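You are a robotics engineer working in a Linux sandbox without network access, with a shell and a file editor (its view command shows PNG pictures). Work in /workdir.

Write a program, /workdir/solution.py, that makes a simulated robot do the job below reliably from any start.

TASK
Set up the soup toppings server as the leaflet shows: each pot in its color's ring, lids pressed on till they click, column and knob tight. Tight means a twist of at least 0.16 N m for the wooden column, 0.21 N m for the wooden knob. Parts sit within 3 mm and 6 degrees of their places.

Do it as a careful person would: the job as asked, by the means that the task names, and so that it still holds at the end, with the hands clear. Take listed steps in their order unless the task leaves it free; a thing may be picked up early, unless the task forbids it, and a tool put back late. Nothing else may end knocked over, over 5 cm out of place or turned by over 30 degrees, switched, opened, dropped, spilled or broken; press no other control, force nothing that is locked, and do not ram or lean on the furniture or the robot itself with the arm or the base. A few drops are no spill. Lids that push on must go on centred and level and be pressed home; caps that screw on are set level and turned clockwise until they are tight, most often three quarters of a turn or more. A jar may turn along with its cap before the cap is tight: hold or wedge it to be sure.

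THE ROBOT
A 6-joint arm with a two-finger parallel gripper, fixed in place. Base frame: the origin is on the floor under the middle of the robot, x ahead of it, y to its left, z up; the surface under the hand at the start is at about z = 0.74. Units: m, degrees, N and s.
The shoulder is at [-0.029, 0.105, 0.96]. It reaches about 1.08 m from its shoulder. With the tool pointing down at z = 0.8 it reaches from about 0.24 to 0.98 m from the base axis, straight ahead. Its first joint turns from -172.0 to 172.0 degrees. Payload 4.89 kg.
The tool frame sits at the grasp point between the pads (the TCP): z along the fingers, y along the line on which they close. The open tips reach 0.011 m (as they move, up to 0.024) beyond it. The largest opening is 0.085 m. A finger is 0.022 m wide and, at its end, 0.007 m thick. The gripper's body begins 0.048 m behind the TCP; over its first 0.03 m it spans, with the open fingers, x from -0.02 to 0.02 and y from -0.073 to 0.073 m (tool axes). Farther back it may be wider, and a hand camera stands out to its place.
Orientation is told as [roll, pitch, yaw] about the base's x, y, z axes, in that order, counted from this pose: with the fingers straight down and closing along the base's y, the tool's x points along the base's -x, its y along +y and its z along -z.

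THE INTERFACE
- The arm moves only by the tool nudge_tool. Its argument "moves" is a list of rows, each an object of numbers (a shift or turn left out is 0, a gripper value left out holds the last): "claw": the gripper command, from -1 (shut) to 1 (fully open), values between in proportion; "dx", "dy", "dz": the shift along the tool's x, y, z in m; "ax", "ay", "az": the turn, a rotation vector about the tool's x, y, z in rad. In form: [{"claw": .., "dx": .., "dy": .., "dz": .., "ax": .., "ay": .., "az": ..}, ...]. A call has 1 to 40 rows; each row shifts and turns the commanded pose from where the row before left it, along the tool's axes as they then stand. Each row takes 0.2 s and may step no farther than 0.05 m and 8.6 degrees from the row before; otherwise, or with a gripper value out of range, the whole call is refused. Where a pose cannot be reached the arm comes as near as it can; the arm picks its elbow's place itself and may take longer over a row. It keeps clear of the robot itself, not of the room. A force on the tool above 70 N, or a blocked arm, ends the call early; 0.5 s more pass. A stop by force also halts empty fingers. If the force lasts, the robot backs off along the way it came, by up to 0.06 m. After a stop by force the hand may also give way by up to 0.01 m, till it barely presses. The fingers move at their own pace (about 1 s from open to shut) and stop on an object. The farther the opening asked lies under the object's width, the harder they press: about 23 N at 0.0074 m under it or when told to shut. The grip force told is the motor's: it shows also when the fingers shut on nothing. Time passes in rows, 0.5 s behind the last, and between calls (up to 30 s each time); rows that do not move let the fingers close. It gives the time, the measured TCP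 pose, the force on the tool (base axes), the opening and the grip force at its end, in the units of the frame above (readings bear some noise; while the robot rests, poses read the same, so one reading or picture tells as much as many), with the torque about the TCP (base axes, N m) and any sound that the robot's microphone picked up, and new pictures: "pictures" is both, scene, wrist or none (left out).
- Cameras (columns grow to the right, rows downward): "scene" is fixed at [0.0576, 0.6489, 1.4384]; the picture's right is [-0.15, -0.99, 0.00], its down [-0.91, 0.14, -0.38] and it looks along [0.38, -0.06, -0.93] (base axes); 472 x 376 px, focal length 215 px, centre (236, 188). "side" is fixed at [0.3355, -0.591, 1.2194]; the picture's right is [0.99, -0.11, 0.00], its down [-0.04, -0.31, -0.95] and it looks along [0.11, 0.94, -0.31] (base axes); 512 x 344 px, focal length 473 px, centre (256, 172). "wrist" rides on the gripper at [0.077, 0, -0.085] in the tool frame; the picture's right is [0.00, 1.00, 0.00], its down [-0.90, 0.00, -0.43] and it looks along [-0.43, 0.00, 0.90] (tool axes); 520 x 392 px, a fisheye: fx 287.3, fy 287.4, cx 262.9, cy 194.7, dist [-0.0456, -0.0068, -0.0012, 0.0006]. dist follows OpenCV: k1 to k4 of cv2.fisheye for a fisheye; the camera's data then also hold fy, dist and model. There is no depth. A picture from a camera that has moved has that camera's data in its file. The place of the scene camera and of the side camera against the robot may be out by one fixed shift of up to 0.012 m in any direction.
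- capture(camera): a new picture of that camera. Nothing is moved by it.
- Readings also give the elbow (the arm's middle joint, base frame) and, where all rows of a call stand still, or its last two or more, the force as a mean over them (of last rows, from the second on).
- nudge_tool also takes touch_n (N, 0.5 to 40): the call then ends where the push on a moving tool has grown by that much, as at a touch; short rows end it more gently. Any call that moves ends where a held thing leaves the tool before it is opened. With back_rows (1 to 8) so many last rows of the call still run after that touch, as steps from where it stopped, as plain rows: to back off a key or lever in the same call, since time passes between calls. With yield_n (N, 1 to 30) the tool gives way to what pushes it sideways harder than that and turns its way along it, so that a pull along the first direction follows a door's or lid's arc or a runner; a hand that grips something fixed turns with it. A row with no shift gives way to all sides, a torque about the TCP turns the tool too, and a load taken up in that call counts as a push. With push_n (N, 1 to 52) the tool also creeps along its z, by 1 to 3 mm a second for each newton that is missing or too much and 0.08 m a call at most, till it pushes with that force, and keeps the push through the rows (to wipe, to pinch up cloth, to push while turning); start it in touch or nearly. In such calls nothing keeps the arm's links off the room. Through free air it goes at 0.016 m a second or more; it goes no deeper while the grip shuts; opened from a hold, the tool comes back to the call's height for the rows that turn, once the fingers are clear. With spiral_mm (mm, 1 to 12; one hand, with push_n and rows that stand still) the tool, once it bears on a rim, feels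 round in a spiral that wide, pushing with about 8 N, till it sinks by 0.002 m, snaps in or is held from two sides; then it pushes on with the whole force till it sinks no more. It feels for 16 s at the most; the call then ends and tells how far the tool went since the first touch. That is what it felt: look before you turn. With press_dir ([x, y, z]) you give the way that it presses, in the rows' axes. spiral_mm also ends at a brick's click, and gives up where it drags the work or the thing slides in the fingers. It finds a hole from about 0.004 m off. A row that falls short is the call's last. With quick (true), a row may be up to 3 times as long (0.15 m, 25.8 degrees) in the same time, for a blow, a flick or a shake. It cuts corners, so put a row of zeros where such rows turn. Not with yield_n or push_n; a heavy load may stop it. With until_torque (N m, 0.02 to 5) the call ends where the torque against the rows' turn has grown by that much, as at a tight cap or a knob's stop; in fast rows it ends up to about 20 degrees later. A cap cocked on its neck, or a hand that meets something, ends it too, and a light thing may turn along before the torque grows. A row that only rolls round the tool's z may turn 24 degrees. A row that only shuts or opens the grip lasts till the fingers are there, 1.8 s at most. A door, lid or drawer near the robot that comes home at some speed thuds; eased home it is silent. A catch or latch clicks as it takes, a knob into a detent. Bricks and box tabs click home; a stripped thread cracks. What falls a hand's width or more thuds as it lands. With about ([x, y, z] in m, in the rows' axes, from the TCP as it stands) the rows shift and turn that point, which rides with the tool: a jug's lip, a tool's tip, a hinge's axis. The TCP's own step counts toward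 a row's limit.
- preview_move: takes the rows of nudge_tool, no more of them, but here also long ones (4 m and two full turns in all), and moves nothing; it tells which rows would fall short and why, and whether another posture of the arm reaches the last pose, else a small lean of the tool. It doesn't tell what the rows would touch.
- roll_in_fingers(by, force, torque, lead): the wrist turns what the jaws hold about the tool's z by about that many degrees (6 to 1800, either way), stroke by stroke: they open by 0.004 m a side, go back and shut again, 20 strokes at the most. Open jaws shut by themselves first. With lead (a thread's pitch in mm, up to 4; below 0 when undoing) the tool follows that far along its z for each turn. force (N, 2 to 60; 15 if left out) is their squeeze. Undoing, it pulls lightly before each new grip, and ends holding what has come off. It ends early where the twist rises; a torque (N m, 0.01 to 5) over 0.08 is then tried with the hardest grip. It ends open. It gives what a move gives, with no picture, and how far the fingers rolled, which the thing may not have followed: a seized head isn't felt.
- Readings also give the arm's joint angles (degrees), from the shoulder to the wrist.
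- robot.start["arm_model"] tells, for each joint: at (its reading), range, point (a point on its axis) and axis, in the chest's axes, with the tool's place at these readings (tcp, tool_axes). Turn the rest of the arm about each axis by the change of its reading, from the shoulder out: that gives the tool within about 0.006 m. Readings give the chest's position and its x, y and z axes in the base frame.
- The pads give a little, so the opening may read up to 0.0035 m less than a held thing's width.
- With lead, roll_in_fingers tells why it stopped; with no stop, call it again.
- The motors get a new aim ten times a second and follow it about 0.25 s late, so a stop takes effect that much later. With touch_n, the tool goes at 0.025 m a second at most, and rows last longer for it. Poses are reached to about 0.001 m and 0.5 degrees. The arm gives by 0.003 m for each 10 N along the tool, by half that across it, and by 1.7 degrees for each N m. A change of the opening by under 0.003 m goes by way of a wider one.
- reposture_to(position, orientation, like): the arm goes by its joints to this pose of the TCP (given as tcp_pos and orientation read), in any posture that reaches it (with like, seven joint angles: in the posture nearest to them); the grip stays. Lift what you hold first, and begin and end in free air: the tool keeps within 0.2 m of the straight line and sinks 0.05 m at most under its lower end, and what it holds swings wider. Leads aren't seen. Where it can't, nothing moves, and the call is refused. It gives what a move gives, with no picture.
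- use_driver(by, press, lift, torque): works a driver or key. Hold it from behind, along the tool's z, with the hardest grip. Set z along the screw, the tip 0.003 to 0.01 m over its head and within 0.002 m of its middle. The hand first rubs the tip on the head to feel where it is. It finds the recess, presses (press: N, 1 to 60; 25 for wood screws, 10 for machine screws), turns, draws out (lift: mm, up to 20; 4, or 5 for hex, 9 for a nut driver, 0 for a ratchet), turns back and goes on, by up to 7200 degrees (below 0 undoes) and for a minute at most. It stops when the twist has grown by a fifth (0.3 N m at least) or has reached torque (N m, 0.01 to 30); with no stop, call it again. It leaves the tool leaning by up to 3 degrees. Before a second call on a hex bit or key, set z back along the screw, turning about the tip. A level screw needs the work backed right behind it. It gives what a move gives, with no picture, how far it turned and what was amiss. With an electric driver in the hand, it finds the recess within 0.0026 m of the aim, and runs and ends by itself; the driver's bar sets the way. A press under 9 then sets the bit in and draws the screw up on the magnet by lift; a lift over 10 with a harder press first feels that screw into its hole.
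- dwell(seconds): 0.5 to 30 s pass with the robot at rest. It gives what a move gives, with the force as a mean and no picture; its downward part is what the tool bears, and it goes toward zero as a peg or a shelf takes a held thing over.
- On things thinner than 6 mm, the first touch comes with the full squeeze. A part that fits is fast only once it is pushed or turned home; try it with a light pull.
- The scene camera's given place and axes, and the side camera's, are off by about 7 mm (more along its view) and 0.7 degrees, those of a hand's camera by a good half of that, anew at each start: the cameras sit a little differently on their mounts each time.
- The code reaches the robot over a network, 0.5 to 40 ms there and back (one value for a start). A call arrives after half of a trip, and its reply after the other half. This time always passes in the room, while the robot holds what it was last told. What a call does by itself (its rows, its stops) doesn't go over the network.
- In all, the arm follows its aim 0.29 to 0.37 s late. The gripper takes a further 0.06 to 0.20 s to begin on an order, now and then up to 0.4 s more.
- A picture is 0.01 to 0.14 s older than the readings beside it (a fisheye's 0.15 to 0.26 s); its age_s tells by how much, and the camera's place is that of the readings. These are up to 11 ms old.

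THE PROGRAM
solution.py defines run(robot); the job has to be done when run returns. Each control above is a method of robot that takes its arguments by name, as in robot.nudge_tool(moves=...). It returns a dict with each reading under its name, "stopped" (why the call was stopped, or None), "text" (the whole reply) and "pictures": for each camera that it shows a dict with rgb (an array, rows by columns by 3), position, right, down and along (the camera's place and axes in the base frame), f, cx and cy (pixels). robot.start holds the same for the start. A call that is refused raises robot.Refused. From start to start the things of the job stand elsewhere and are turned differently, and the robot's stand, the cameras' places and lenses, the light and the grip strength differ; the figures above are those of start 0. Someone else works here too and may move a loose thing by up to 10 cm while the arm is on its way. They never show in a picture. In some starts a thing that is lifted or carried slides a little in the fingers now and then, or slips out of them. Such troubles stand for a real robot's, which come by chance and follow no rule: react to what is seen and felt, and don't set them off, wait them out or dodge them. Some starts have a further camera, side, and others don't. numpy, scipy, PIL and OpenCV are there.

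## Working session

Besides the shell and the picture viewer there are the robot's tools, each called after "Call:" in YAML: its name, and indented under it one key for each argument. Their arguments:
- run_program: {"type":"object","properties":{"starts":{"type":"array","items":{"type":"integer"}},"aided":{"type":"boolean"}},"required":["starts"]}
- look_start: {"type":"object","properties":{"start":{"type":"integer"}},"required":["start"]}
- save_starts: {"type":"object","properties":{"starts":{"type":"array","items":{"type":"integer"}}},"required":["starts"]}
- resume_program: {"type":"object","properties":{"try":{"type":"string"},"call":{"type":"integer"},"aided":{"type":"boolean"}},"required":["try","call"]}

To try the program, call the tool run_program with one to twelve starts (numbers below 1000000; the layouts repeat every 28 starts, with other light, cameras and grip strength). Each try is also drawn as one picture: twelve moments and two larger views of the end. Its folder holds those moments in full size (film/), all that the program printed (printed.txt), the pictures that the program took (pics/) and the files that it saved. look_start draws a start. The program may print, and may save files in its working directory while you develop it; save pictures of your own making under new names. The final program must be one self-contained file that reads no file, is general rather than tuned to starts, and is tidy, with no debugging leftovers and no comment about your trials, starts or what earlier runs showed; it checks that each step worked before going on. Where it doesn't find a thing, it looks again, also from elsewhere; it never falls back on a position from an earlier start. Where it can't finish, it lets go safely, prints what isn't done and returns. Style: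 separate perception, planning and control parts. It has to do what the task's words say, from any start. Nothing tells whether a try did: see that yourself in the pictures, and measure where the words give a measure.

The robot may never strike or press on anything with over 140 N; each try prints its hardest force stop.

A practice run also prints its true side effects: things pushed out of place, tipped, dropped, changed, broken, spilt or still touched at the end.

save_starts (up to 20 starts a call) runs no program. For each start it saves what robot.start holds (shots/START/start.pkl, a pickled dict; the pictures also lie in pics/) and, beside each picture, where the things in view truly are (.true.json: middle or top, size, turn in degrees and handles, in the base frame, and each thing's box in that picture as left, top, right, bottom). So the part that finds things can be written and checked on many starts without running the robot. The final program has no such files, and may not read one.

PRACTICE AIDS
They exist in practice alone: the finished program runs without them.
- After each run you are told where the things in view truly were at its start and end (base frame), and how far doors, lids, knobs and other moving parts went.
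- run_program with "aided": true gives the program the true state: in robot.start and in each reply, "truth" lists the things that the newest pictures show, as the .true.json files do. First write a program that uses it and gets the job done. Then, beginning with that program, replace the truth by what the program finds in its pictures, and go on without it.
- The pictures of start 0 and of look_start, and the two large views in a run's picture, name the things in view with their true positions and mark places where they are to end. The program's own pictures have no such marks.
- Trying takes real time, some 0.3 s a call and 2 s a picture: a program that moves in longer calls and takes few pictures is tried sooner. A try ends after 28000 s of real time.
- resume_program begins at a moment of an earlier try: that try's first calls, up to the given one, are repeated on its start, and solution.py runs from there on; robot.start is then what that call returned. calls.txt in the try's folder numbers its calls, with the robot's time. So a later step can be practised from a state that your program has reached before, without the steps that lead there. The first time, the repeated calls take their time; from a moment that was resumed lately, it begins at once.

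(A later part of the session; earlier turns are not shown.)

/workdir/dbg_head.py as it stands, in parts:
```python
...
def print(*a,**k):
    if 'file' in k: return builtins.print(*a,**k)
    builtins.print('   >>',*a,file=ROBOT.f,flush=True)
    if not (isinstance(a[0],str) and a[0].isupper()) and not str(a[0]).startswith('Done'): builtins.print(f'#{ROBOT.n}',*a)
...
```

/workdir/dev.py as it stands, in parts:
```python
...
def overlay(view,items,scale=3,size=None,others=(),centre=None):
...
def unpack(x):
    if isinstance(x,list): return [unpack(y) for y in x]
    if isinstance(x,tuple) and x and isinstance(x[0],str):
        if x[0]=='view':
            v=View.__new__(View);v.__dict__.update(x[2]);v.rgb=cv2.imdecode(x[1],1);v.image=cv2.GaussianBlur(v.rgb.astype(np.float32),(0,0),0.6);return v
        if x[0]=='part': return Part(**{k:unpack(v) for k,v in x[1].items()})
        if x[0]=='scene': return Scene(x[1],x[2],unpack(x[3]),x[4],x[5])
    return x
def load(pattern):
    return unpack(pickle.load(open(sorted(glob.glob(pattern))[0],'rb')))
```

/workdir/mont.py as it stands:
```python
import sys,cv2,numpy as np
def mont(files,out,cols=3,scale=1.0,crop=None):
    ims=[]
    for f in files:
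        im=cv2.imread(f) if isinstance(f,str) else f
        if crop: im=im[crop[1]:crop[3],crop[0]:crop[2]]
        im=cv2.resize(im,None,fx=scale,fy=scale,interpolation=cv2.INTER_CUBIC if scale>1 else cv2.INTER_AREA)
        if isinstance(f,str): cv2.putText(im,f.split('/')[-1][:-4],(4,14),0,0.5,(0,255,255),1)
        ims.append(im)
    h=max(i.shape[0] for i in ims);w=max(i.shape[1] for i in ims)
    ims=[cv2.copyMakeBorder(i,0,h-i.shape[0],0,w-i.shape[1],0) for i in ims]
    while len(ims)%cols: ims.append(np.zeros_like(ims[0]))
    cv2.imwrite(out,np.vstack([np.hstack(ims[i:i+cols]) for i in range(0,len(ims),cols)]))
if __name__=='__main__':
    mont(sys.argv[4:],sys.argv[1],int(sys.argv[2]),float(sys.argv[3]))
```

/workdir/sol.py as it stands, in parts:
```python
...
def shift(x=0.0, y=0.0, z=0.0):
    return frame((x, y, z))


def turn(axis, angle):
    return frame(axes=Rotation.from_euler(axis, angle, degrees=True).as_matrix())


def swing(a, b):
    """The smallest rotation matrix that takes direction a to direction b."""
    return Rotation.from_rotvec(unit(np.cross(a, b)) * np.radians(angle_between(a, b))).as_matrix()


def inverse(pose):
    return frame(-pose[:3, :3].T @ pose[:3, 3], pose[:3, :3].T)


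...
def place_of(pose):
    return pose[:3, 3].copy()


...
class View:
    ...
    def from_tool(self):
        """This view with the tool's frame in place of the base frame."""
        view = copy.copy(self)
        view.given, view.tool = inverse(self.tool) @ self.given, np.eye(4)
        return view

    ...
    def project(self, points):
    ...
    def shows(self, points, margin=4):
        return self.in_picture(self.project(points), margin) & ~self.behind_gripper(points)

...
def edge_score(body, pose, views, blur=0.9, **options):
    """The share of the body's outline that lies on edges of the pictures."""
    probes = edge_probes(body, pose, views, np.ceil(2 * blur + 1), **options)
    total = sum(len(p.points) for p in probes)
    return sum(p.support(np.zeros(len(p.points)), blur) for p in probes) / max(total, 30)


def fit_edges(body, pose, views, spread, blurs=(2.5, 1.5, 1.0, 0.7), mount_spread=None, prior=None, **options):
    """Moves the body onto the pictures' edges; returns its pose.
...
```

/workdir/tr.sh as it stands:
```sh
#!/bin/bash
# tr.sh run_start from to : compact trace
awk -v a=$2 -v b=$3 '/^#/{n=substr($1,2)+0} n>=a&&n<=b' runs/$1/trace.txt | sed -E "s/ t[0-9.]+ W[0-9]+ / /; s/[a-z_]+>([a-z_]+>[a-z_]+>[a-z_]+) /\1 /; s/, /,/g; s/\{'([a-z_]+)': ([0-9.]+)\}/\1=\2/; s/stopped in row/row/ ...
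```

Call:
run_program:
  starts: [1,4,7,10,12,14]

```text
start 1: the program ran to its end; ended at 526 s after 253 calls; force stops 0; side effects: none; picture: runs/018_start1/film.png
truly, at the start (base frame, m): marble server middle [0.514, 0.511, 0.765], turned 132.0 degrees; cheese pot middle [0.228, 0.617, 0.772], turned -15.0 degrees; chives pot middle [0.313, 0.648, 0.772], turned -111.0 degrees; bacon pot middle [0.271, 0.493, 0.772], turned -96.0 degrees; croutons pot middle [0.197, 0.743, 0.772], turned -118.0 degrees; carrot pot middle [0.091, 0.497, 0.764], turned -139.0 degrees; onion pot middle [0.41, 0.874, 0.764], turned 163.0 degrees; topping spoon middle [0.29, 0.792, 0.806], turned -45.0 degrees; topping spoon middle [0.35, 0.732, 0.806], turned -45.0 degrees; topping spoon middle [0.41, 0.672, 0.806], turned -45.0 degrees; cracker dish middle [0.395, 0.257, 0.751], turned 29.0 degrees; pot lid middle [0.294, 0.32, 0.746], turned -156.0 degrees; pot lid middle [0.663, 0.263, 0.754], turned 160.0 degrees; pot lid middle [0.721, 0.131, 0.754], turned -60.0 degrees; pot lid middle [0.482, 0.162, 0.746], turned 6.0 degrees; pot lid middle [0.625, 0.01, 0.746], turned -21.0 degrees
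truly, at the end (base frame, m): marble server middle [0.514, 0.511, 0.765], turned 132.0 degrees; cheese pot middle [0.228, 0.617, 0.772], turned -15.0 degrees; chives pot middle [0.313, 0.648, 0.772], turned -111.0 degrees; bacon pot middle [0.492, 0.442, 0.786], turned 133.0 degrees; croutons pot middle [0.197, 0.743, 0.772], turned -118.0 degrees; carrot pot middle [0.586, 0.525, 0.786], turned 136.0 degrees; onion pot middle [0.41, 0.874, 0.764], turned 163.0 degrees; topping spoon middle [0.29, 0.792, 0.806], turned -45.0 degrees; topping spoon middle [0.35, 0.732, 0.806], turned -45.0 degrees; topping spoon middle [0.41, 0.672, 0.806], turned -45.0 degrees; cracker dish middle [0.395, 0.257, 0.751], turned 29.0 degrees; pot lid middle [0.294, 0.32, 0.746], turned -156.0 degrees; pot lid middle [0.586, 0.525, 0.808], turned 171.0 degrees; pot lid middle [0.492, 0.442, 0.808], turned -22.0 degrees; pot lid middle [0.482, 0.162, 0.746], turned 6.0 degrees; pot lid middle [0.625, 0.01, 0.746], turned -21.0 degrees
#95 Flipped lid [0.097 0.502 0.747] 180
#203 Flipped lid [0.097 0.504 0.747] 180
calls 253 pics 63 cpu 118 wall 889 mem 355

start 4: the program ran to its end; ended at 543 s after 233 calls; force stops 0; side effects: none; picture: runs/018_start4/film.png
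truly, at the start (base frame, m): marble server middle [0.46, 0.441, 0.765], turned 146.0 degrees; cheese pot middle [0.145, 0.369, 0.764], turned 2.0 degrees; chives pot middle [0.124, 0.578, 0.772], turned 47.0 degrees; bacon pot middle [-0.039, 0.546, 0.764], turned 58.0 degrees; croutons pot middle [0.416, 0.767, 0.764], turned 95.0 degrees; carrot pot middle [0.126, 0.811, 0.764], turned 24.0 degrees; onion pot middle [0.28, 0.241, 0.764], turned -96.0 degrees; topping spoon middle [0.254, 0.757, 0.806], turned -45.0 degrees; topping spoon middle [0.315, 0.697, 0.806], turned -45.0 degrees; topping spoon middle [0.375, 0.636, 0.806], turned -45.0 degrees; cracker dish middle [0.61, 0.186, 0.759], turned -88.0 degrees; pot lid middle [0.397, 0.222, 0.746], turned 123.0 degrees; pot lid middle [0.501, -0.01, 0.746], turned -93.0 degrees; pot lid middle [0.857, 0.147, 0.746], turned 149.0 degrees; pot lid middle [0.428, 0.13, 0.746], turned -150.0 degrees; pot lid middle [0.67, 0.009, 0.75], turned 57.0 degrees
truly, at the end (base frame, m): marble server middle [0.46, 0.441, 0.765], turned 146.0 degrees; cheese pot middle [-0.014, 0.576, 0.765], turned 141.0 degrees; chives pot middle [0.124, 0.578, 0.772], turned 47.0 degrees; bacon pot middle [0.456, 0.368, 0.786], turned -32.0 degrees; croutons pot middle [0.416, 0.767, 0.764], turned 95.0 degrees; carrot pot middle [0.126, 0.811, 0.764], turned 24.0 degrees; onion pot middle [0.28, 0.241, 0.764], turned -96.0 degrees; topping spoon middle [0.254, 0.757, 0.806], turned -45.0 degrees; topping spoon middle [0.315, 0.697, 0.806], turned -45.0 degrees; topping spoon middle [0.375, 0.636, 0.806], turned -45.0 degrees; cracker dish middle [0.61, 0.186, 0.759], turned -88.0 degrees; pot lid middle [0.456, 0.368, 0.808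], turned 140.0 degrees; pot lid middle [0.501, -0.01, 0.746], turned -93.0 degrees; pot lid middle [0.857, 0.147, 0.746], turned 149.0 degrees; pot lid middle [0.428, 0.13, 0.746], turned -150.0 degrees; pot lid middle [0.67, 0.009, 0.75], turned 57.0 degrees
#83 Flipped red pot [-0.082  0.559  0.769] 103
#93 The red pot slipped out of the fingers; looking for it.
#181 A lid was pressed hard but no click was heard.
#232 Flipped yellow pot [0.594 0.86  0.779] 103
#232 Stopped: the yellow pot cannot be gripped where it is. Not done: few.
calls 233 pics 70 cpu 147 wall 900 mem 507

start 7: the program ran to its end; ended at 738 s after 390 calls; force stops 0; side effects: none; picture: runs/018_start7/film.png
truly, at the start (base frame, m): marble server middle [0.412, 0.505, 0.765], turned -43.0 degrees; cheese pot middle [0.1, 0.825, 0.769], turned 10.0 degrees; chives pot middle [0.054, 0.701, 0.772], turned -41.0 degrees; bacon pot middle [0.199, 0.424, 0.764], turned 106.0 degrees; croutons pot middle [0.177, 0.709, 0.772], turned -70.0 degrees; carrot pot middle [0.342, 0.891, 0.764], turned 60.0 degrees; onion pot middle [-0.078, 0.681, 0.764], turned 49.0 degrees; topping spoon middle [0.219, 0.863, 0.806], turned -45.0 degrees; topping spoon middle [0.279, 0.803, 0.806], turned -45.0 degrees; topping spoon middle [0.339, 0.743, 0.806], turned -45.0 degrees; cracker dish middle [0.654, 0.456, 0.759], turned -10.0 degrees; pot lid middle [0.36, 0.25, 0.746], turned -42.0 degrees; pot lid middle [0.685, 0.093, 0.746], turned 102.0 degrees; pot lid middle [0.555, 0.078, 0.746], turned 25.0 degrees; pot lid middle [0.559, 0.345, 0.754], turned -132.0 degrees; pot lid middle [0.314, 0.337, 0.746], turned 63.0 degrees
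truly, at the end (base frame, m): marble server middle [0.412, 0.505, 0.765], turned -43.0 degrees; cheese pot middle [0.1, 0.825, 0.769], turned 10.0 degrees; chives pot middle [0.483, 0.525, 0.786], turned -62.0 degrees; bacon pot middle [0.199, 0.424, 0.764], turned 106.0 degrees; croutons pot middle [0.177, 0.709, 0.772], turned -70.0 degrees; carrot pot middle [0.342, 0.891, 0.764], turned 60.0 degrees; onion pot middle [-0.078, 0.681, 0.764], turned 49.0 degrees; topping spoon middle [0.219, 0.863, 0.806], turned -45.0 degrees; topping spoon middle [0.279, 0.803, 0.806], turned -45.0 degrees; topping spoon middle [0.339, 0.743, 0.806], turned -45.0 degrees; cracker dish middle [0.341, 0.42, 0.775], turned -81.0 degrees; pot lid middle [0.36, 0.25, 0.746], turned -42.0 degrees; pot lid middle [0.685, 0.093, 0.746], turned 102.0 degrees; pot lid middle [0.555, 0.078, 0.746], turned 25.0 degrees; pot lid middle [0.483, 0.525, 0.808], turned -134.0 degrees; pot lid middle [0.314, 0.337, 0.746], turned 63.0 degrees
#106 The lid is not where it was; looking for it.
#149 Dropped column [0.57  0.419 0.912]
#149 The column slipped out of the fingers; looking for it.
#244 Dropped dish [0.476 0.505 0.845]
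#244 The dish slipped out of the fingers; looking for it.
#317 The dish does not sit right; taking it again.
#321 The dish is not where it was; looking for it.
#389 Stopped: the dish is not to be seen. Not done: the dish, the knob.
calls 390 pics 110 cpu 147 wall 1142 mem 475

start 10: the program ran to its end; ended at 197 s after 83 calls; force stops 0; side effects: none; picture: runs/018_start10/film.png
truly, at the start (base frame, m): marble server middle [0.417, 0.419, 0.765], turned 52.0 degrees; cheese pot middle [0.138, 0.786, 0.764], turned -165.0 degrees; chives pot middle [0.495, 0.906, 0.764], turned -116.0 degrees; bacon pot middle [0.163, 0.53, 0.764], turned -111.0 degrees; croutons pot middle [0.327, 0.626, 0.772], turned 145.0 degrees; carrot pot middle [0.206, 0.835, 0.764], turned -145.0 degrees; onion pot middle [0.341, 0.943, 0.764], turned 154.0 degrees; topping spoon middle [0.325, 0.827, 0.806], turned -45.0 degrees; topping spoon middle [0.385, 0.767, 0.806], turned -45.0 degrees; topping spoon middle [0.445, 0.707, 0.806], turned -45.0 degrees; cracker dish middle [0.795, 0.085, 0.751], turned -146.0 degrees; pot lid middle [0.532, 0.569, 0.746], turned 174.0 degrees; pot lid middle [0.692, 0.173, 0.754], turned -127.0 degrees; pot lid middle [0.482, 0.215, 0.746], turned 124.0 degrees; pot lid middle [0.682, 0.526, 0.746], turned 127.0 degrees; pot lid middle [0.594, 0.138, 0.746], turned 155.0 degrees
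truly, at the end (base frame, m): marble server middle [0.417, 0.419, 0.765], turned 52.0 degrees; cheese pot middle [0.138, 0.786, 0.764], turned -165.0 degrees; chives pot middle [0.495, 0.906, 0.764], turned -116.0 degrees; bacon pot middle [0.163, 0.53, 0.764], turned -111.0 degrees; croutons pot middle [0.327, 0.626, 0.772], turned 145.0 degrees; carrot pot middle [0.206, 0.835, 0.764], turned -145.0 degrees; onion pot middle [0.341, 0.943, 0.764], turned 154.0 degrees; topping spoon middle [0.325, 0.827, 0.806], turned -45.0 degrees; topping spoon middle [0.385, 0.767, 0.806], turned -45.0 degrees; topping spoon middle [0.413, 0.648, 0.753], turned 159.0 degrees; cracker dish middle [0.795, 0.085, 0.751], turned -146.0 degrees; pot lid middle [0.532, 0.569, 0.746], turned 174.0 degrees; pot lid middle [0.692, 0.173, 0.754], turned -127.0 degrees; pot lid middle [0.482, 0.215, 0.746], turned 124.0 degrees; pot lid middle [0.682, 0.526, 0.746], turned 127.0 degrees; pot lid middle [0.594, 0.138, 0.746], turned 155.0 degrees
#46 Dropped spoon [0.431 0.558 0.896]
#46 The spoon slipped out of the fingers; looking for it.
#60 The spoon is not where it was; looking for it.
#82 Stopped: the spoon cannot be gripped where it is. Not done: the spoons in their sockets.
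calls 83 pics 33 cpu 65 wall 381 mem 353

start 12: the program ran to its end; ended at 146 s after 59 calls; force stops 0; side effects: none; picture: runs/018_start12/film.png
truly, at the start (base frame, m): marble server middle [0.356, 0.531, 0.765], turned -50.0 degrees; cheese pot middle [-0.061, 0.533, 0.764], turned 175.0 degrees; chives pot middle [0.165, 0.755, 0.772], turned 10.0 degrees; bacon pot middle [0.039, 0.58, 0.764], turned -145.0 degrees; croutons pot middle [0.12, 0.676, 0.772], turned 62.0 degrees; carrot pot middle [0.288, 0.851, 0.764], turned 64.0 degrees; onion pot middle [-0.106, 0.783, 0.764], turned -60.0 degrees; topping spoon middle [0.148, 0.863, 0.806], turned -45.0 degrees; topping spoon middle [0.209, 0.803, 0.806], turned -45.0 degrees; topping spoon middle [0.269, 0.742, 0.806], turned -45.0 degrees; cracker dish middle [0.555, 0.421, 0.759], turned -45.0 degrees; pot lid middle [0.402, 0.331, 0.754], turned -39.0 degrees; pot lid middle [0.151, 0.415, 0.746], turned -160.0 degrees; pot lid middle [0.723, 0.358, 0.751], turned -92.0 degrees; pot lid middle [0.302, 0.285, 0.746], turned -100.0 degrees; pot lid middle [0.497, 0.091, 0.746], turned -98.0 degrees
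truly, at the end (base frame, m): marble server middle [0.356, 0.531, 0.765], turned -50.0 degrees; cheese pot middle [-0.061, 0.533, 0.764], turned 175.0 degrees; chives pot middle [0.165, 0.755, 0.772], turned 10.0 degrees; bacon pot middle [0.039, 0.58, 0.764], turned -145.0 degrees; croutons pot middle [0.12, 0.676, 0.772], turned 62.0 degrees; carrot pot middle [0.288, 0.851, 0.764], turned 64.0 degrees; onion pot middle [-0.106, 0.783, 0.764], turned -60.0 degrees; topping spoon middle [0.148, 0.863, 0.806], turned -45.0 degrees; topping spoon middle [0.254, 0.689, 0.753], turned 20.0 degrees; topping spoon middle [0.269, 0.742, 0.806], turned -45.0 degrees; cracker dish middle [0.555, 0.421, 0.759], turned -45.0 degrees; pot lid middle [0.402, 0.331, 0.754], turned -39.0 degrees; pot lid middle [0.151, 0.415, 0.746], turned -160.0 degrees; pot lid middle [0.723, 0.358, 0.751], turned -92.0 degrees; pot lid middle [0.302, 0.285, 0.746], turned -100.0 degrees; pot lid middle [0.497, 0.091, 0.746], turned -98.0 degrees
#48 Dropped spoon [0.278 0.67  0.898]
#48 The spoon slipped out of the fingers; looking for it.
#58 Stopped: the spoon cannot be gripped where it is. Not done: the spoons in their sockets.
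calls 59 pics 24 cpu 62 wall 312 mem 354

start 14: the program ran to its end; ended at 232 s after 110 calls; force stops 0; side effects: none; picture: runs/018_start14/film.png
truly, at the start (base frame, m): marble server middle [0.453, 0.505, 0.765], turned -47.0 degrees; cheese pot middle [0.199, 0.765, 0.772], turned -148.0 degrees; chives pot middle [0.069, 0.531, 0.764], turned -147.0 degrees; bacon pot middle [0.263, 0.461, 0.764], turned 113.0 degrees; croutons pot middle [0.306, 0.717, 0.772], turned -7.0 degrees; carrot pot middle [0.046, 0.734, 0.764], turned 58.0 degrees; onion pot middle [0.274, 0.578, 0.772], turned 148.0 degrees; topping spoon middle [0.28, 0.846, 0.806], turned -45.0 degrees; topping spoon middle [0.341, 0.786, 0.806], turned -45.0 degrees; topping spoon middle [0.401, 0.726, 0.806], turned -45.0 degrees; cracker dish middle [0.804, 0.431, 0.751], turned 142.0 degrees; pot lid middle [0.525, 0.274, 0.754], turned -45.0 degrees; pot lid middle [0.764, 0.189, 0.752], turned 43.0 degrees; pot lid middle [0.576, 0.366, 0.754], turned 49.0 degrees; pot lid middle [0.817, 0.283, 0.754], turned 4.0 degrees; pot lid middle [0.607, 0.223, 0.754], turned -128.0 degrees
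truly, at the end (base frame, m): marble server middle [0.453, 0.505, 0.765], turned -47.0 degrees; cheese pot middle [0.199, 0.765, 0.772], turned -148.0 degrees; chives pot middle [0.069, 0.531, 0.764], turned -147.0 degrees; bacon pot middle [0.263, 0.461, 0.764], turned 113.0 degrees; croutons pot middle [0.306, 0.717, 0.772], turned -7.0 degrees; carrot pot middle [0.381, 0.49, 0.786], turned -50.0 degrees; onion pot middle [0.274, 0.578, 0.772], turned 148.0 degrees; topping spoon middle [0.28, 0.846, 0.806], turned -45.0 degrees; topping spoon middle [0.341, 0.786, 0.806], turned -45.0 degrees; topping spoon middle [0.401, 0.726, 0.806], turned -45.0 degrees; cracker dish middle [0.804, 0.431, 0.751], turned 142.0 degrees; pot lid middle [0.525, 0.274, 0.754], turned -45.0 degrees; pot lid middle [0.764, 0.189, 0.752], turned 43.0 degrees; pot lid middle [0.576, 0.366, 0.754], turned 49.0 degrees; pot lid middle [0.381, 0.49, 0.808], turned 36.0 degrees; pot lid middle [0.607, 0.223, 0.754], turned -128.0 degrees
#99 Dropped column [0.613 0.396 0.913]
#99 The column slipped out of the fingers; looking for it.
#109 Stopped: the column cannot be gripped where it is. Not done: the column, the dish, the knob.
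calls 110 pics 32 cpu 75 wall 420 mem 355
```

```bash
cd /workdir; for r in 018_start10 018_start12 018_start14; do echo == $r; grep ">>" runs/$r/trace.txt | tail -12 | cut -c1-170; done; echo; grep -n ">>" runs/018_start4/trace.txt | tail -42 | cut -c1-150
```

```text
== 018_start10
   >> DETECT spoon 1 ['[0.753 0.114 0.754] t92 m0.46']
   >> GRIP spoon cost 18.5 pitch 56 open 0.032 turn -0
   >> EXAMINE spoon [0.753  0.1139 0.7541] [ 0.1 -1.8 -0.2] t91 m0.45
   >> INBOWL 0.26
   >> GRIP spoon cost 22.1 pitch 56 open 0.032 turn 180
   >> GRIP spoon cost 42.0 pitch 56 open 0.032 turn 180
   >> EXAMINE spoon [0.7531 0.1121 0.7539] [-13.6 -14.1  -2.1] t90 m0.46
   >> INBOWL 0.22
   >> GRIP spoon None
   >> GRIP spoon None
   >> GRIP spoon None
   >> Stopped: the spoon cannot be gripped where it is. Not done: the spoons in their sockets.
== 018_start12
   >> GRIP spoon cost 0.1 pitch 0 open 0.032 turn 0
   >> EXAMINE spoon [0.2085 0.8021 0.7479] [0.  0.1 0.1] t0 m0.56
   >> INBOWL 0.72
   >> GRIP spoon cost 0.1 pitch 0 open 0.032 turn 0
   >> Dropped spoon [0.278 0.67  0.898]
   >> The spoon slipped out of the fingers; looking for it.
   >> DETECT spoon 1 ['[0.137 0.548 0.749] t88 m0.40']
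   >> GRIP spoon None
   >> GRIP spoon None
   >> GRIP spoon None
   >> GRIP spoon None
   >> Stopped: the spoon cannot be gripped where it is. Not done: the spoons in their sockets.
== 018_start14
   >> Done: few.
   >> GRIP column cost 0.8 pitch 0 open 0.038 turn -120
   >> EXAMINE column [0.7357 0.311  0.7476] [-0.2  0.1  0.6] t0 m0.72
   >> GRIP column cost 0.6 pitch 0 open 0.038 turn 110
   >> Dropped column [0.613 0.396 0.913]
   >> The column slipped out of the fingers; looking for it.
   >> DETECT column 1 ['[0.704 0.337 0.76 ] t90 m0.71']
   >> GRIP column None
   >> GRIP column None
   >> GRIP column None
   >> GRIP column None
   >> Stopped: the column cannot be gripped where it is. Not done: the column, the dish, the knob.

47:   >> EXAMINE red pot [-0.0394  0.5461  0.7399] [0.4 0.1 0. ] t0 m0.66
48:   >> FLIP red pot 15.273659438342667
58:   >> HOLDS 0.55 0.61 [-0.1  0.   0.3] [-0.3  0.   0.7] 0.5
59:   >> HOLD red pot [-0.1  0.   0. ] 0.0
75:   >> DETECT pot 1 []
96:   >> DETECT pot 1 ['[-0.104  0.564  0.775] t103 m0.33']
97:   >> Flipped red pot [-0.082  0.559  0.769] 103
98:   >> GRIP red pot cost 14.0 pitch 56 open 0.064 turn -0
103:   >> EXAMINE red pot [-0.1043  0.5645  0.7746] [ 2.  -2.3 -8.3] t92 m0.58
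104:   >> GRIP red pot cost 11.1 pitch 48 open 0.064 turn -0
111:   >> The red pot slipped out of the fingers; looking for it.
122:   >> DETECT pot 1 ['[0.105 0.432 0.765] t88 m0.56']
123:   >> GRIP red pot cost 10.2 pitch 48 open 0.064 turn 0
128:   >> EXAMINE red pot [0.1054 0.4325 0.7649] [ 0.3 -1.   0. ] t90 m0.55
129:   >> GRIP red pot cost 10.6 pitch 48 open 0.064 turn 0
138:   >> HOLDS 0.54 0.56 [-0.  -0.3  0.2] [-0.2 -0.3  0.3] 0.3
139:   >> HOLD red pot [-0.  0.  0.] 0.0
140:   >> SERVER [ 0.8 -0.5  0. ] -0.03 0.49
153:   >> SEATED red pot [-0.4 -0.6 -0.3] 0.52
158:   >> LABEL red pot -173.5 53.3 3 [-0.1 -0.6 -0. ]
168:   >> SEATED red pot [-0.8  0.2  1.1] 0.48
173:   >> LABEL red pot 2.6 22.8 3 [-0.1  0.2 -0. ]
174:   >> GRIP lid cost 2.6 pitch 0 open 0.073 turn -130
179:   >> EXAMINE lid [0.3965 0.2213 0.7402] [-0.3  0.2 -0.3] t0 m0.74
180:   >> GRIP lid cost 2.6 pitch 0 open 0.073 turn -130
189:   >> HOLDS 0.52 0.54 [-0.2  0.3  0.1] [-0.7  0.2  1. ] 0.1
190:   >> HOLD lid [-0.1  0.   0. ] 0.0
191:   >> SERVER [-0.1  0.1 -0. ] 0.04 0.66
217:   >> A lid was pressed hard but no click was heard.
219:   >> SEATED lid [ 2.   0.1 -0.1] 0.72
224:   >> EXAMINE yellow pot [0.1451 0.369  0.7399] [ 0.1 -0.   0. ] t0 m0.73
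225:   >> FLIP yellow pot 15.447549206690557
234:   >> HOLDS 0.47 0.67 [-0.2 -0.   0.4] [-0.3  0.1  1.6] 0.4
235:   >> HOLD yellow pot [-0.3  0.1  1.6] 0.4
254:   >> DETECT pot 1 []
275:   >> DETECT pot 1 ['[0.574 0.872 0.784] t103 m0.35']
276:   >> Flipped yellow pot [0.594 0.86  0.779] 103
277:   >> GRIP yellow pot None
278:   >> GRIP yellow pot None
279:   >> GRIP yellow pot None
280:   >> GRIP yellow pot None
281:   >> Stopped: the yellow pot cannot be gripped where it is. Not done: few.
```

```bash
cd /workdir; grep ">>" runs/018_start7/trace.txt | sed -n '/Dropped column/,$p' | cut -c1-190; ./tr.sh 018_start7 264 312 150 | grep -v ">>" | head -40
```

```text
   >> Dropped column [0.57  0.419 0.912]
   >> The column slipped out of the fingers; looking for it.
   >> DETECT column 1 ['[0.701 0.346 0.747] t0 m0.70']
   >> GRIP column cost 0.5 pitch 0 open 0.038 turn 70
   >> EXAMINE column [0.7008 0.3462 0.7468] [-0.5 -0.   1. ] t0 m0.71
   >> GRIP column cost 0.0 pitch 0 open 0.038 turn 70
   >> HOLDS 0.48 0.49 [ 0.4 -0.  -0.1] [-0.2 -0.3  3.6] 2.0
   >> HOLD column [0.2 0.  0. ] 0.0
   >> SERVER [-0.1  0.3  0. ] -0.0 0.72
   >> TIGHT column 0.26 0.03 [0.23 0.19 0.21 0.17 0.14 0.07 0.18 0.21 0.27 0.3 ]
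   >> SEATED column [-0.1 -0.4  0.2] 0.7
   >> Done: the column.
   >> GRIP dish cost 7.2 pitch 38 open 0.016 turn 60
   >> EXAMINE dish [0.6542 0.456  0.7475] [-0.7  0.6  0.3] t0 m0.86
   >> GRIP dish cost 7.2 pitch 38 open 0.016 turn 60
   >> Dropped dish [0.476 0.505 0.845]
   >> The dish slipped out of the fingers; looking for it.
   >> DETECT dish 1 []
   >> DETECT dish 1 ['[0.647 0.498 0.746] t11 m0.89']
   >> GRIP dish cost 5.6 pitch 38 open 0.016 turn 60
   >> EXAMINE dish [0.6469 0.4977 0.7462] [ 0.1 -0.1 -0. ] t11 m0.92
   >> GRIP dish cost 5.5 pitch 38 open 0.016 turn 60
   >> HOLDS 0.05 0.24 [ 0.  0. -0.] [-0.2 -0.1 17.3] 0.5
   >> HOLD dish [-0.2 -0.1 17.3] 0.5
   >> SERVER [ 0.2 -0.   0. ] -0.02 0.61
   >> SEATED dish [-1.6 -0.9 -3.7] 0.18
   >> SEATED dish [-1.1  0.4 -4.7] 0.14
   >> SEATED dish [-1.7  0.8 -5.4] 0.11
   >> The dish does not sit right; taking it again.
   >> GRIP dish cost 7.2 pitch 38 open 0.016 turn 60
   >> EXAMINE dish [0.4178 0.4942 0.8686] NONE
   >> The dish is not where it was; looking for it.
   >> DETECT dish 1 []
   >> DETECT dish 1 []
   >> DETECT dish 1 []
   >> DETECT dish 1 []
   >> Stopped: the dish is not to be seen. Not done: the dish, the knob.
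#264 sweep>look_from>view [0.672,0.5111,0.9625] [0.0,0.0,75.2] F[0.09,-0.17,0.01] T[-0.04,0.01,-0.02] w0.0852 PIC 
#265 look_from>travel [0.3301,0.7497,0.9601] [0.0,-0.1,105.3] F[-0.1,-0.5,-0.5] T[0.02,0.01,0.0] w0.0852 
#266 sweep>look_from>view [0.3304,0.7496,0.9604] [0.0,-0.1,105.3] F[-0.18,-0.16,0.27] T[0.01,-0.01,-0.02] w0.0852 PIC 
#267 look_from>travel [0.1015,0.803,0.9598] [0.0,0.0,122.0] F[0.6,0.3,-0.5] T[-0.04,-0.01,0.01] w0.0852 
#268 sweep>look_from>view [0.1016,0.803,0.9598] [0.0,-0.1,122.0] F[0.29,-0.01,0.15] T[0.02,0.0,0.01] w0.0852 PIC 
#269 look_from>travel [-0.0701,0.6622,0.9596] [-0.1,0.0,136.2] F[0.3,-0.3,-0.4] T[0.01,-0.02,0.0] w0.0852 
#270 sweep>look_from>view [-0.07,0.6622,0.9596] [-0.1,0.0,136.1] F[0.2,0.03,0.27] T[0.01,0.01,0.01] w0.0852 PIC 
#271 look_from>travel [-0.0112,0.4448,0.9601] [0.1,-0.1,134.0] F[1.1,0.3,0.0] T[-0.01,-0.01,-0.01] w0.0852 
#272 sweep>look_from>view [-0.0112,0.445,0.9601] [0.1,-0.1,134.1] F[0.1,0.06,-0.05] T[0.01,0.0,-0.01] w0.0852 PIC 
#273 look_from>travel [0.2194,0.4224,0.9616] [-0.4,0.0,104.4] F[0.4,1.0,-0.2] T[-0.02,0.0,0.0] w0.0852 
#274 sweep>look_from>view [0.2194,0.4223,0.9617] [-0.3,-0.1,104.4] F[-0.23,-0.24,-0.16] T[0.0,0.02,0.02] w0.0852 PIC 
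#275 look_from>travel [0.5066,0.4195,0.8509] [-26.8,2.3,120.0] F[0.2,-0.5,0.2] T[0.03,-0.01,-0.01] w0.0605 
#276 inspect>look_from>view [0.5064,0.4196,0.8508] [-26.9,2.3,120.0] F[-0.14,-0.29,-0.3] T[-0.03,0.03,0.01] w0.0605 PIC 
#277 look_from>travel [0.5784,0.4599,0.8469] [-27.6,1.9,119.9] F[0.2,0.1,-0.6] T[-0.01,0.0,0.01] w0.0605 
#278 inspect>look_from>view [0.5783,0.4598,0.8469] [-27.7,1.9,119.9] F[-0.06,0.06,0.19] T[-0.01,0.01,0.02] w0.0605 PIC 
#279 grasp>travel [0.5868,0.4471,0.8468] [-26.9,0.4,131.3] F[0.3,0.5,-0.1] T[0.02,0.01,0.01] w0.0155 
#280 take>grasp touch_n=3 [0.6106,0.4647,0.7889] [-27.2,0.1,131.3] F[0.8,0.4,0.5] T[-0.01,-0.02,0.0] w0.0155 
#281 grasp>settle touch_n=4 [0.612,0.4676,0.7855] [-27.6,0.4,131.3] F[-0.6,0.1,-0.8] T[-0.03,0.0,0.0] w0.0155 
#282 take>grasp>set_opening [0.6121,0.4676,0.7856] [-27.6,0.4,131.3] F[0.41,0.02,0.19] T[0.03,-0.04,0.0] w0.0045 
#283 pick_up>take [0.6119,0.4683,0.819] [-27.5,0.4,131.3] F[0.4,0.0,-0.2] T[-0.03,0.07,-0.03] w0.0045 
#284 look_from>travel [0.6119,0.4685,0.9386] [-27.5,0.4,131.3] F[-0.6,0.2,-1.5] T[-0.02,0.03,0.05] w0.0045 
#285 look_from>travel [0.3852,0.4614,0.9379] [-37.7,0.2,146.3] F[0.3,0.0,-0.4] T[-0.05,0.01,0.01] w0.0045 
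#286 hover>look_from>view [0.3854,0.4614,0.9379] [-37.7,0.2,146.3] F[-0.07,0.24,-0.99] T[-0.02,0.04,-0.01] w0.0045 PIC 
#287 aim_at>settle touch_n=5 [0.376,0.4507,0.9282] [-38.3,-0.7,147.3] F[-0.7,0.7,-1.2] T[-0.04,0.03,0.03] w0.0045 
#288 aim_at>settle>slide touch_n=5 [0.3773,0.4507,0.9277] [-38.3,-0.7,147.3] F[0.2,0.0,-1.1] T[-0.02,0.04,0.03] w0.0045 
#289 aim_at>settle>slide touch_n=5 [0.3782,0.4515,0.9284] [-38.3,-0.7,147.3] F[-0.2,0.0,-0.7] T[-0.02,0.02,-0.02] w0.0045 
#290 aim_at>settle>slide touch_n=5 [0.3782,0.4506,0.9292] [-38.3,-0.7,147.3] F[0.1,0.0,-2.1] T[-0.04,0.01,-0.01] w0.0045 
#291 bring_in>insert>force seconds=0.8 [0.3782,0.4507,0.9293] [-38.3,-0.7,147.3] F[-0.2,-0.12,-1.32] T[-0.06,0.05,0.0] w0.0045 
#292 insert>sink>slide touch_n=3.0 [0.3779,0.4502,0.9188] [-38.3,-0.7,147.3] F[-0.7,0.1,0.1] T[-0.04,-0.01,0.0] w0.0039 row 9: touch 
#293 bring_in>insert>force seconds=0.8 [0.3779,0.4502,0.9187] [-38.4,-0.7,147.3] F[0.11,-0.16,0.15] T[0.04,-0.03,-0.04] w0.0039 
#294 bring_in>insert>slide [0.3779,0.4502,0.9187] [-38.4,-0.7,147.3] F[-0.8,-0.6,0.3] T[0.02,-0.01,0.0] w0.0039 
#295 insert>sink>slide touch_n=3.0 [0.3774,0.4495,0.9169] [-38.7,-0.7,147.3] F[0.3,-0.6,0.6] T[0.04,-0.01,0.02] w0.0044 row 4: touch 
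#296 bring_in>insert>force seconds=0.8 [0.3784,0.4503,0.9172] [-38.4,-0.5,147.3] F[-0.26,0.04,0.76] T[0.03,0.01,0.02] w0.0044 
#297 bring_in>insert>slide [0.3784,0.4503,0.9173] [-38.3,-0.5,147.3] F[-0.1,0.3,0.6] T[0.03,-0.02,0.03] w0.0044 
#298 insert>sink>slide touch_n=3.0 [0.3781,0.45,0.9169] [-38.3,-0.5,147.3] F[0.9,-0.2,1.0] T[0.02,-0.05,-0.01] w0.0044 row 3: touch 
#299 bring_in>insert>force seconds=0.8 [0.3783,0.4511,0.9174] [-38.3,-0.4,147.2] F[-0.09,-0.58,0.75] T[0.02,-0.01,0.0] w0.0044 
#300 bring_in>insert>slide [0.3783,0.4511,0.9174] [-38.3,-0.5,147.3] F[-0.9,0.4,0.1] T[-0.01,-0.01,0.02] w0.0044 
#301 insert>sink>slide touch_n=3.0 [0.3782,0.451,0.9172] [-38.3,-0.5,147.3] F[-0.5,0.4,0.5] T[0.05,-0.08,0.05] w0.0044 row 3: touch 
#302 bring_in>insert>force seconds=0.8 [0.3782,0.451,0.9173] [-38.3,-0.5,147.3] F[-0.06,0.13,0.17] T[0.02,-0.02,-0.01] w0.0044 
#303 bring_in>insert>slide [0.3783,0.4509,0.918] [-38.2,-0.5,147.3] F[0.7,0.5,-0.1] T[-0.03,0.02,-0.03] w0.0038 
```

```bash
cd /workdir; cat > t_v1.py <<'E'
from dev import *
def crop(v,pt,s=2,size=440,items=()):
    return overlay(v,items,s,size,centre=pt) if items else cv2.warpAffine(cv2.resize(v.rgb[:,:,::-1],None,fx=s,fy=s,interpolation=cv2.INTER_CUBIC),np.float32([[1,0,size/2-v.project(np.array(pt))[0]*s],[0,1,size/2-v.project(np.array(pt))[1]*s]]),(size,size))
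if __name__=='__main__':
    ims=[]
    part,views,scene=load('runs/018_start7/d0278_examine.pkl')
    for v in views: ims.append(crop(v,part.middle,1.6,items=[(part.body,part.pose)]))
    part,hold,view=load('runs/018_start7/d0286_hold.pkl')
    ims.append(overlay(view,[(part.body,view.tool@hold)],1,440,centre=place_of(view.tool@hold)))
    for r,t in (('018_start10',(0.413,0.648,0.753)),('018_start12',(0.254,0.689,0.753))):
        vs,sc,wo=load(f'runs/{r}/d005*_detect_spoon.pkl')
        for v in vs[:3 if r.endswith('0') else 2]: ims.append(crop(v,t,3))
    mont(ims,'v/v1.png',4)
E
python3 t_v1.py
```

```text
(no output)
```

View /workdir/v/v1.png

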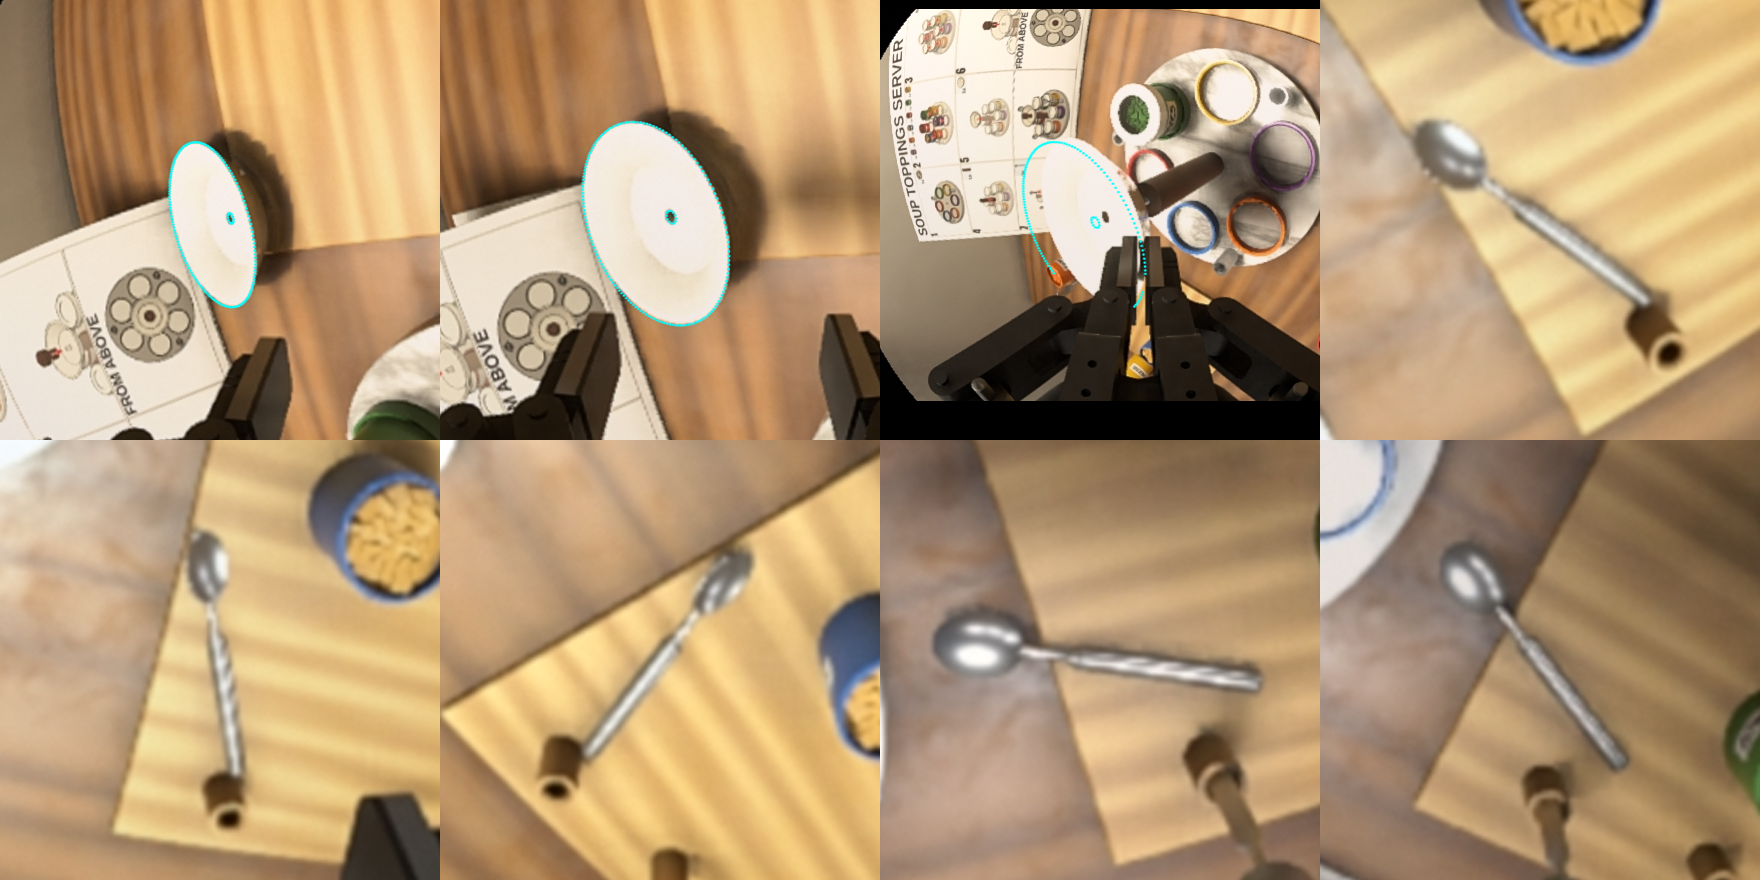

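```bash
cd /workdir; cat > t_v2.py <<'E'
from dev import *
ims=[]
for f in ['runs/018_start7/d0286_hold.pkl']+sorted(glob.glob('runs/01[5-7]_start*/d*_hold.pkl')):
    raw=pickle.load(open(f,'rb'))
    if raw[0][1]['kind']!='dish': continue
    part,hold,view=unpack(raw); vs=[view.from_tool()]
    best=None
    pinch=shift(z=0.018)
    for rx in (-12,-6,0,6,12):
      for ry in (-10,0,10):
        st=pinch@turn('x',rx)@turn('y',ry)@inverse(pinch)@hold
        p=fit_edges(part.body,st,vs,(.004,.004,.004,5,5,5),(6,4,2.5,1.5,1,.8),spacing=.002)
        m=edge_score(part.body,p,vs,spacing=.002)
        if best is None or m>best[0]: best=m,p
    m,p=best
    r=np.degrees(Rotation.from_matrix(swing(hold[:3,2],p[:3,2])).as_rotvec())
    print(f[5:22],f'{edge_score(part.body,hold,vs,spacing=.002):.2f} {m:.2f}',np.round((place_of(p)-place_of(hold))*1000,1),np.round(r,1),'world',np.round(view.tool[:3,:3]@(place_of(p)-place_of(hold))*1000,1),'w',view.opening, np.round(place_of(hold)*1000))
    ims.append(overlay(view,[(part.body,view.tool@p)],1.6,440,centre=place_of(view.tool@hold)))
mont(ims[:4],'v/v1.png',4)
E
python3 t_v2.py; ./tr.sh 018_start4 86 94 150
```

```text
018_start7/d0286_ 0.05 0.47 [-1.5  5.7  9.1] [-6.2 -1.4  1.1] world [ -0.6   1.6 -10.7] w 0.0045 [  0. -23.  56.]
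015_start2/d0159_ 0.11 0.71 [ 0.5 -1.5  0.6] [ 1.6 -0.4 -0.3] world [ 0.4 -0.9 -1.4] w 0.0044 [-1. 23. 57.]
015_start2/d0222_ 0.14 0.77 [-3.4 -1.3 -0.8] [0.2 1.9 1.6] world [ 3.1  2.  -0.3] w 0.0037 [ 4. 24. 58.]
015_start21/d0134 0.13 0.64 [-0.3  1.   1.6] [-0.8 -0.6  0.5] world [ 0.4  0.1 -1.9] w 0.005 [ -0. -23.  57.]
015_start21/d0207 0.30 0.71 [-0.3  1.   1.1] [-0.8  0.  -0. ] world [ 0.3  0.2 -1.5] w 0.0048 [  0. -23.  56.]
015_start21/d0274 0.18 0.68 [-0.8  0.9  1.6] [-1.  -1.3  1. ] world [ 0.8  0.1 -1.8] w 0.0049 [ -0. -23.  56.]
015_start21/d0346 0.09 0.72 [-4.1  0.8  0.1] [-2.6  0.1 -0.1] world [ 3.4  2.3 -0.6] w 0.0049 [  3. -23.  57.]
015_start21/d0416 0.19 0.70 [-0.5  1.4  1.1] [-0.9 -0.2  0.1] world [ 0.3  0.6 -1.8] w 0.0049 [  1. -23.  55.]
015_start21/d0448 0.17 0.69 [-1.   0.9  2. ] [-0.8 -1.   0.8] world [ 1.1 -0.  -2.1] w 0.005 [ -0. -23.  56.]
015_start7/d0117_ 0.17 0.59 [-0.4  1.2  0.3] [-0.9 -0.5  0.4] world [-0.5  0.7 -1. ] w 0.0047 [  0. -23.  56.]
015_start8/d0147_ 0.10 0.60 [0.8 1.5 1. ] [-0.8  0.6 -0.5] world [-1.  -0.4 -1.7] w 0.0048 [ -0. -23.  56.]
015_start9/d0152_ 0.42 0.65 [ 0.3 -0.9  0.4] [0.9 0.4 0.3] world [-0.1 -0.5 -0.9] w 0.0045 [ 0. 23. 56.]
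016_start13/d0126 0.31 0.75 [-0.3 -0.9  0.3] [ 1.  -0.6 -0.5] world [ 0.5 -0.4 -0.8] w 0.005 [-0. 23. 56.]
016_start14/d0120 0.19 0.68 [-0.8 -0.8 -0.5] [ 1.2 -0.  -0. ] world [ 1.2 -0.3 -0.1] w 0.0047 [ 1. 23. 56.]
016_start2/d0116_ 0.20 0.74 [ 0.1 -1.4  0.3] [ 1.6 -0.1 -0.1] world [ 0.7 -0.6 -1.1] w 0.0039 [ 0. 23. 56.]
016_start21/d0122 0.11 0.66 [0.5 1.6 1.7] [-1.2  0.2 -0.1] world [-0.4 -0.3 -2.3] w 0.0049 [ -0. -23.  56.]
017_start13/d0449 0.29 0.73 [-0.  -1.4  0.6] [1.2 0.3 0.2] world [ 0.2 -0.7 -1.3] w 0.0039 [-0. 23. 56.]
017_start20/d0505 0.31 0.46 [-1.3 -0.4  0.2] [ 0.6 -1.  -0.8] world [ 1.3 -0.1 -0.4] w 0.0044 [ 0. 23. 56.]
017_start21/d0538 0.17 0.76 [-2.3 -1.2  1.2] [ 1.3 -1.8 -1.4] world [ 2.2  0.9 -1.6] w 0.004 [ 0. 23. 56.]
017_start25/d0441 0.07 0.77 [0.2 1.7 0.8] [-0.8 -0.2  0.2] world [-0.8  0.3 -1.7] w 0.005 [ -0. -23.  56.]
017_start26/d0656 0.08 0.65 [1.3 2.  1.1] [-1.2  1.2 -0.9] world [ 0.8 -1.4 -2.1] w 0.0039 [ -0. -23.  56.]
#86 look_from>travel [-0.0108,0.5425,0.8267] [0.0,-47.3,166.2] F[0.7,0.2,0.5] T[-0.02,0.02,-0.01] w0.0643 
#87 inspect>look_from>view [-0.0106,0.5425,0.8268] [-0.1,-47.4,166.2] F[-0.48,-0.18,-0.04] T[0.01,0.01,-0.02] w0.0643 PIC 
 >> EXAMINE red pot [-0.1043 0.5645 0.7746] [ 2. -2.3 -8.3] t92 m0.58
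 >> GRIP red pot cost 11.1 pitch 48 open 0.064 turn -0
#88 grasp>travel [-0.0127,0.5442,0.8295] [0.3,-43.7,168.5] F[0.2,0.6,0.4] T[-0.03,0.03,0.01] w0.0643 
#89 take>grasp touch_n=3 [-0.0577,0.5527,0.7814] [0.0,-44.1,168.7] F[0.0,0.8,0.5] T[-0.02,0.01,-0.02] w0.0643 
#90 grasp>settle touch_n=4 [-0.0597,0.5537,0.7786] [0.0,-44.1,169.2] F[-0.4,-0.4,-0.1] T[-0.01,-0.02,-0.01] w0.0643 
#91 take>grasp>set_opening [-0.0596,0.5536,0.7786] [0.0,-44.1,169.2] F[0.17,-0.21,0.09] T[0.02,-0.02,-0.03] w0.0501 
#92 pick_up>take [-0.0613,0.5534,0.814] [0.0,-44.1,169.2] F[0.9,-0.5,-1.1] T[-0.04,-0.03,0.02] w0.0501 
#93 look_from>travel [0.2528,0.4372,0.8612] [43.3,16.5,48.0] F[1.3,-1.2,0.1] T[0.06,0.06,0.0] w0.0 row 21: the held thing left the tool 
 >> The red pot slipped out of the fingers; looking for it.
#94 install>find_dropped>set_opening [0.252,0.4376,0.8615] [43.3,16.4,48.1] F[-0.01,0.04,0.1] T[-0.02,-0.03,0.01] w0.0565 
```

View /workdir/v/v1.png

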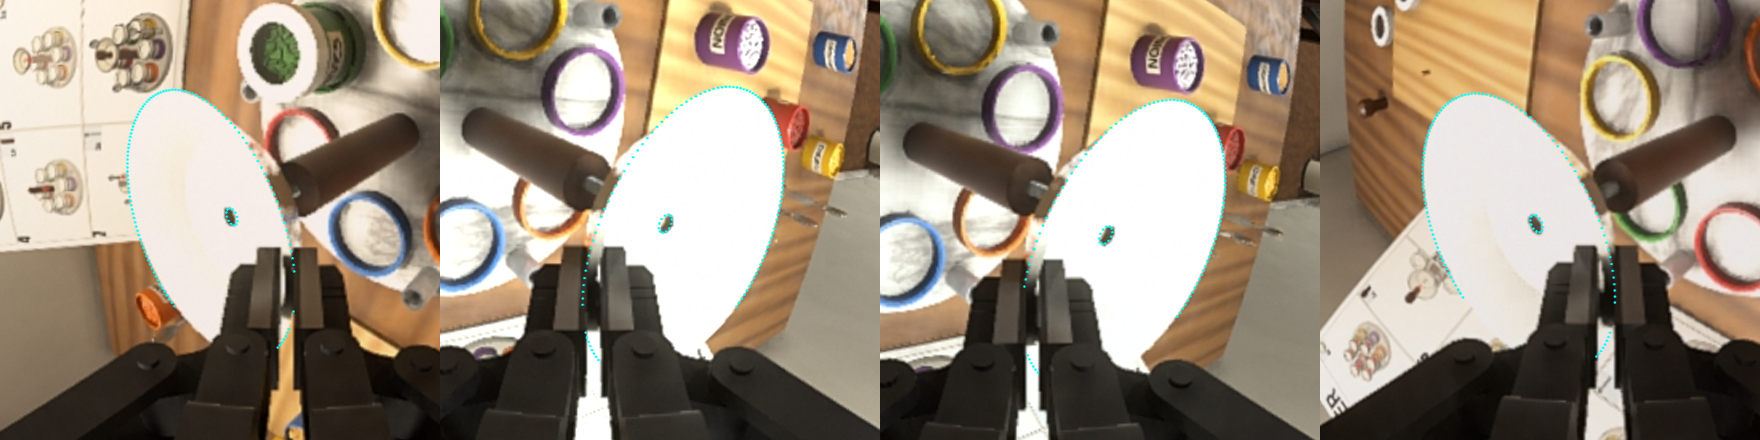

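```bash
cd /workdir; ls runs/018_start4 runs/018_start14 | grep -E "exam|detect" | tr '\n' ' '; cat > t_v3.py <<'E'
from t_v1 import *
ims=[]
for f in ('runs/018_start4/d0087_examine.pkl','runs/018_start4/d0107_examine.pkl'):
    part,views,scene=load(f)
    for v in views: ims.append(crop(v,part.middle,2.5))
vs,sc,wo=load(sorted(glob.glob('runs/018_start4/d*_detect_pot.pkl'))[-1])
t=np.array([-0.014,0.576,0.765])
vs=sorted([v for v in vs if v.shows(t)],key=lambda v:np.linalg.norm(v.eye-t)); print(len(vs))
for v in vs[:2]: ims.append(crop(v,t,2.5))
vs,sc,wo=load(sorted(glob.glob('runs/018_start14/d*_detect_column.pkl'))[-1])
for v in vs[:2]: ims.append(crop(v,(.68,.35,.76),2))
mont(ims,'v/v1.png',4)
E
python3 t_v3.py
```

```text
d0035_detect_pot.pkl d0039_examine.pkl d0068_examine.pkl d0092_examine.pkl d0109_detect_column.pkl d0035_detect_pot.pkl d0039_examine.pkl d0063_detect_pot.pkl d0083_detect_pot.pkl d0087_examine.pkl d0103_detect_pot.pkl d0107_examine.pkl d0148_examine.pkl d0186_examine.pkl d0212_detect_pot.pkl d0232_detect_pot.pkl 4
```

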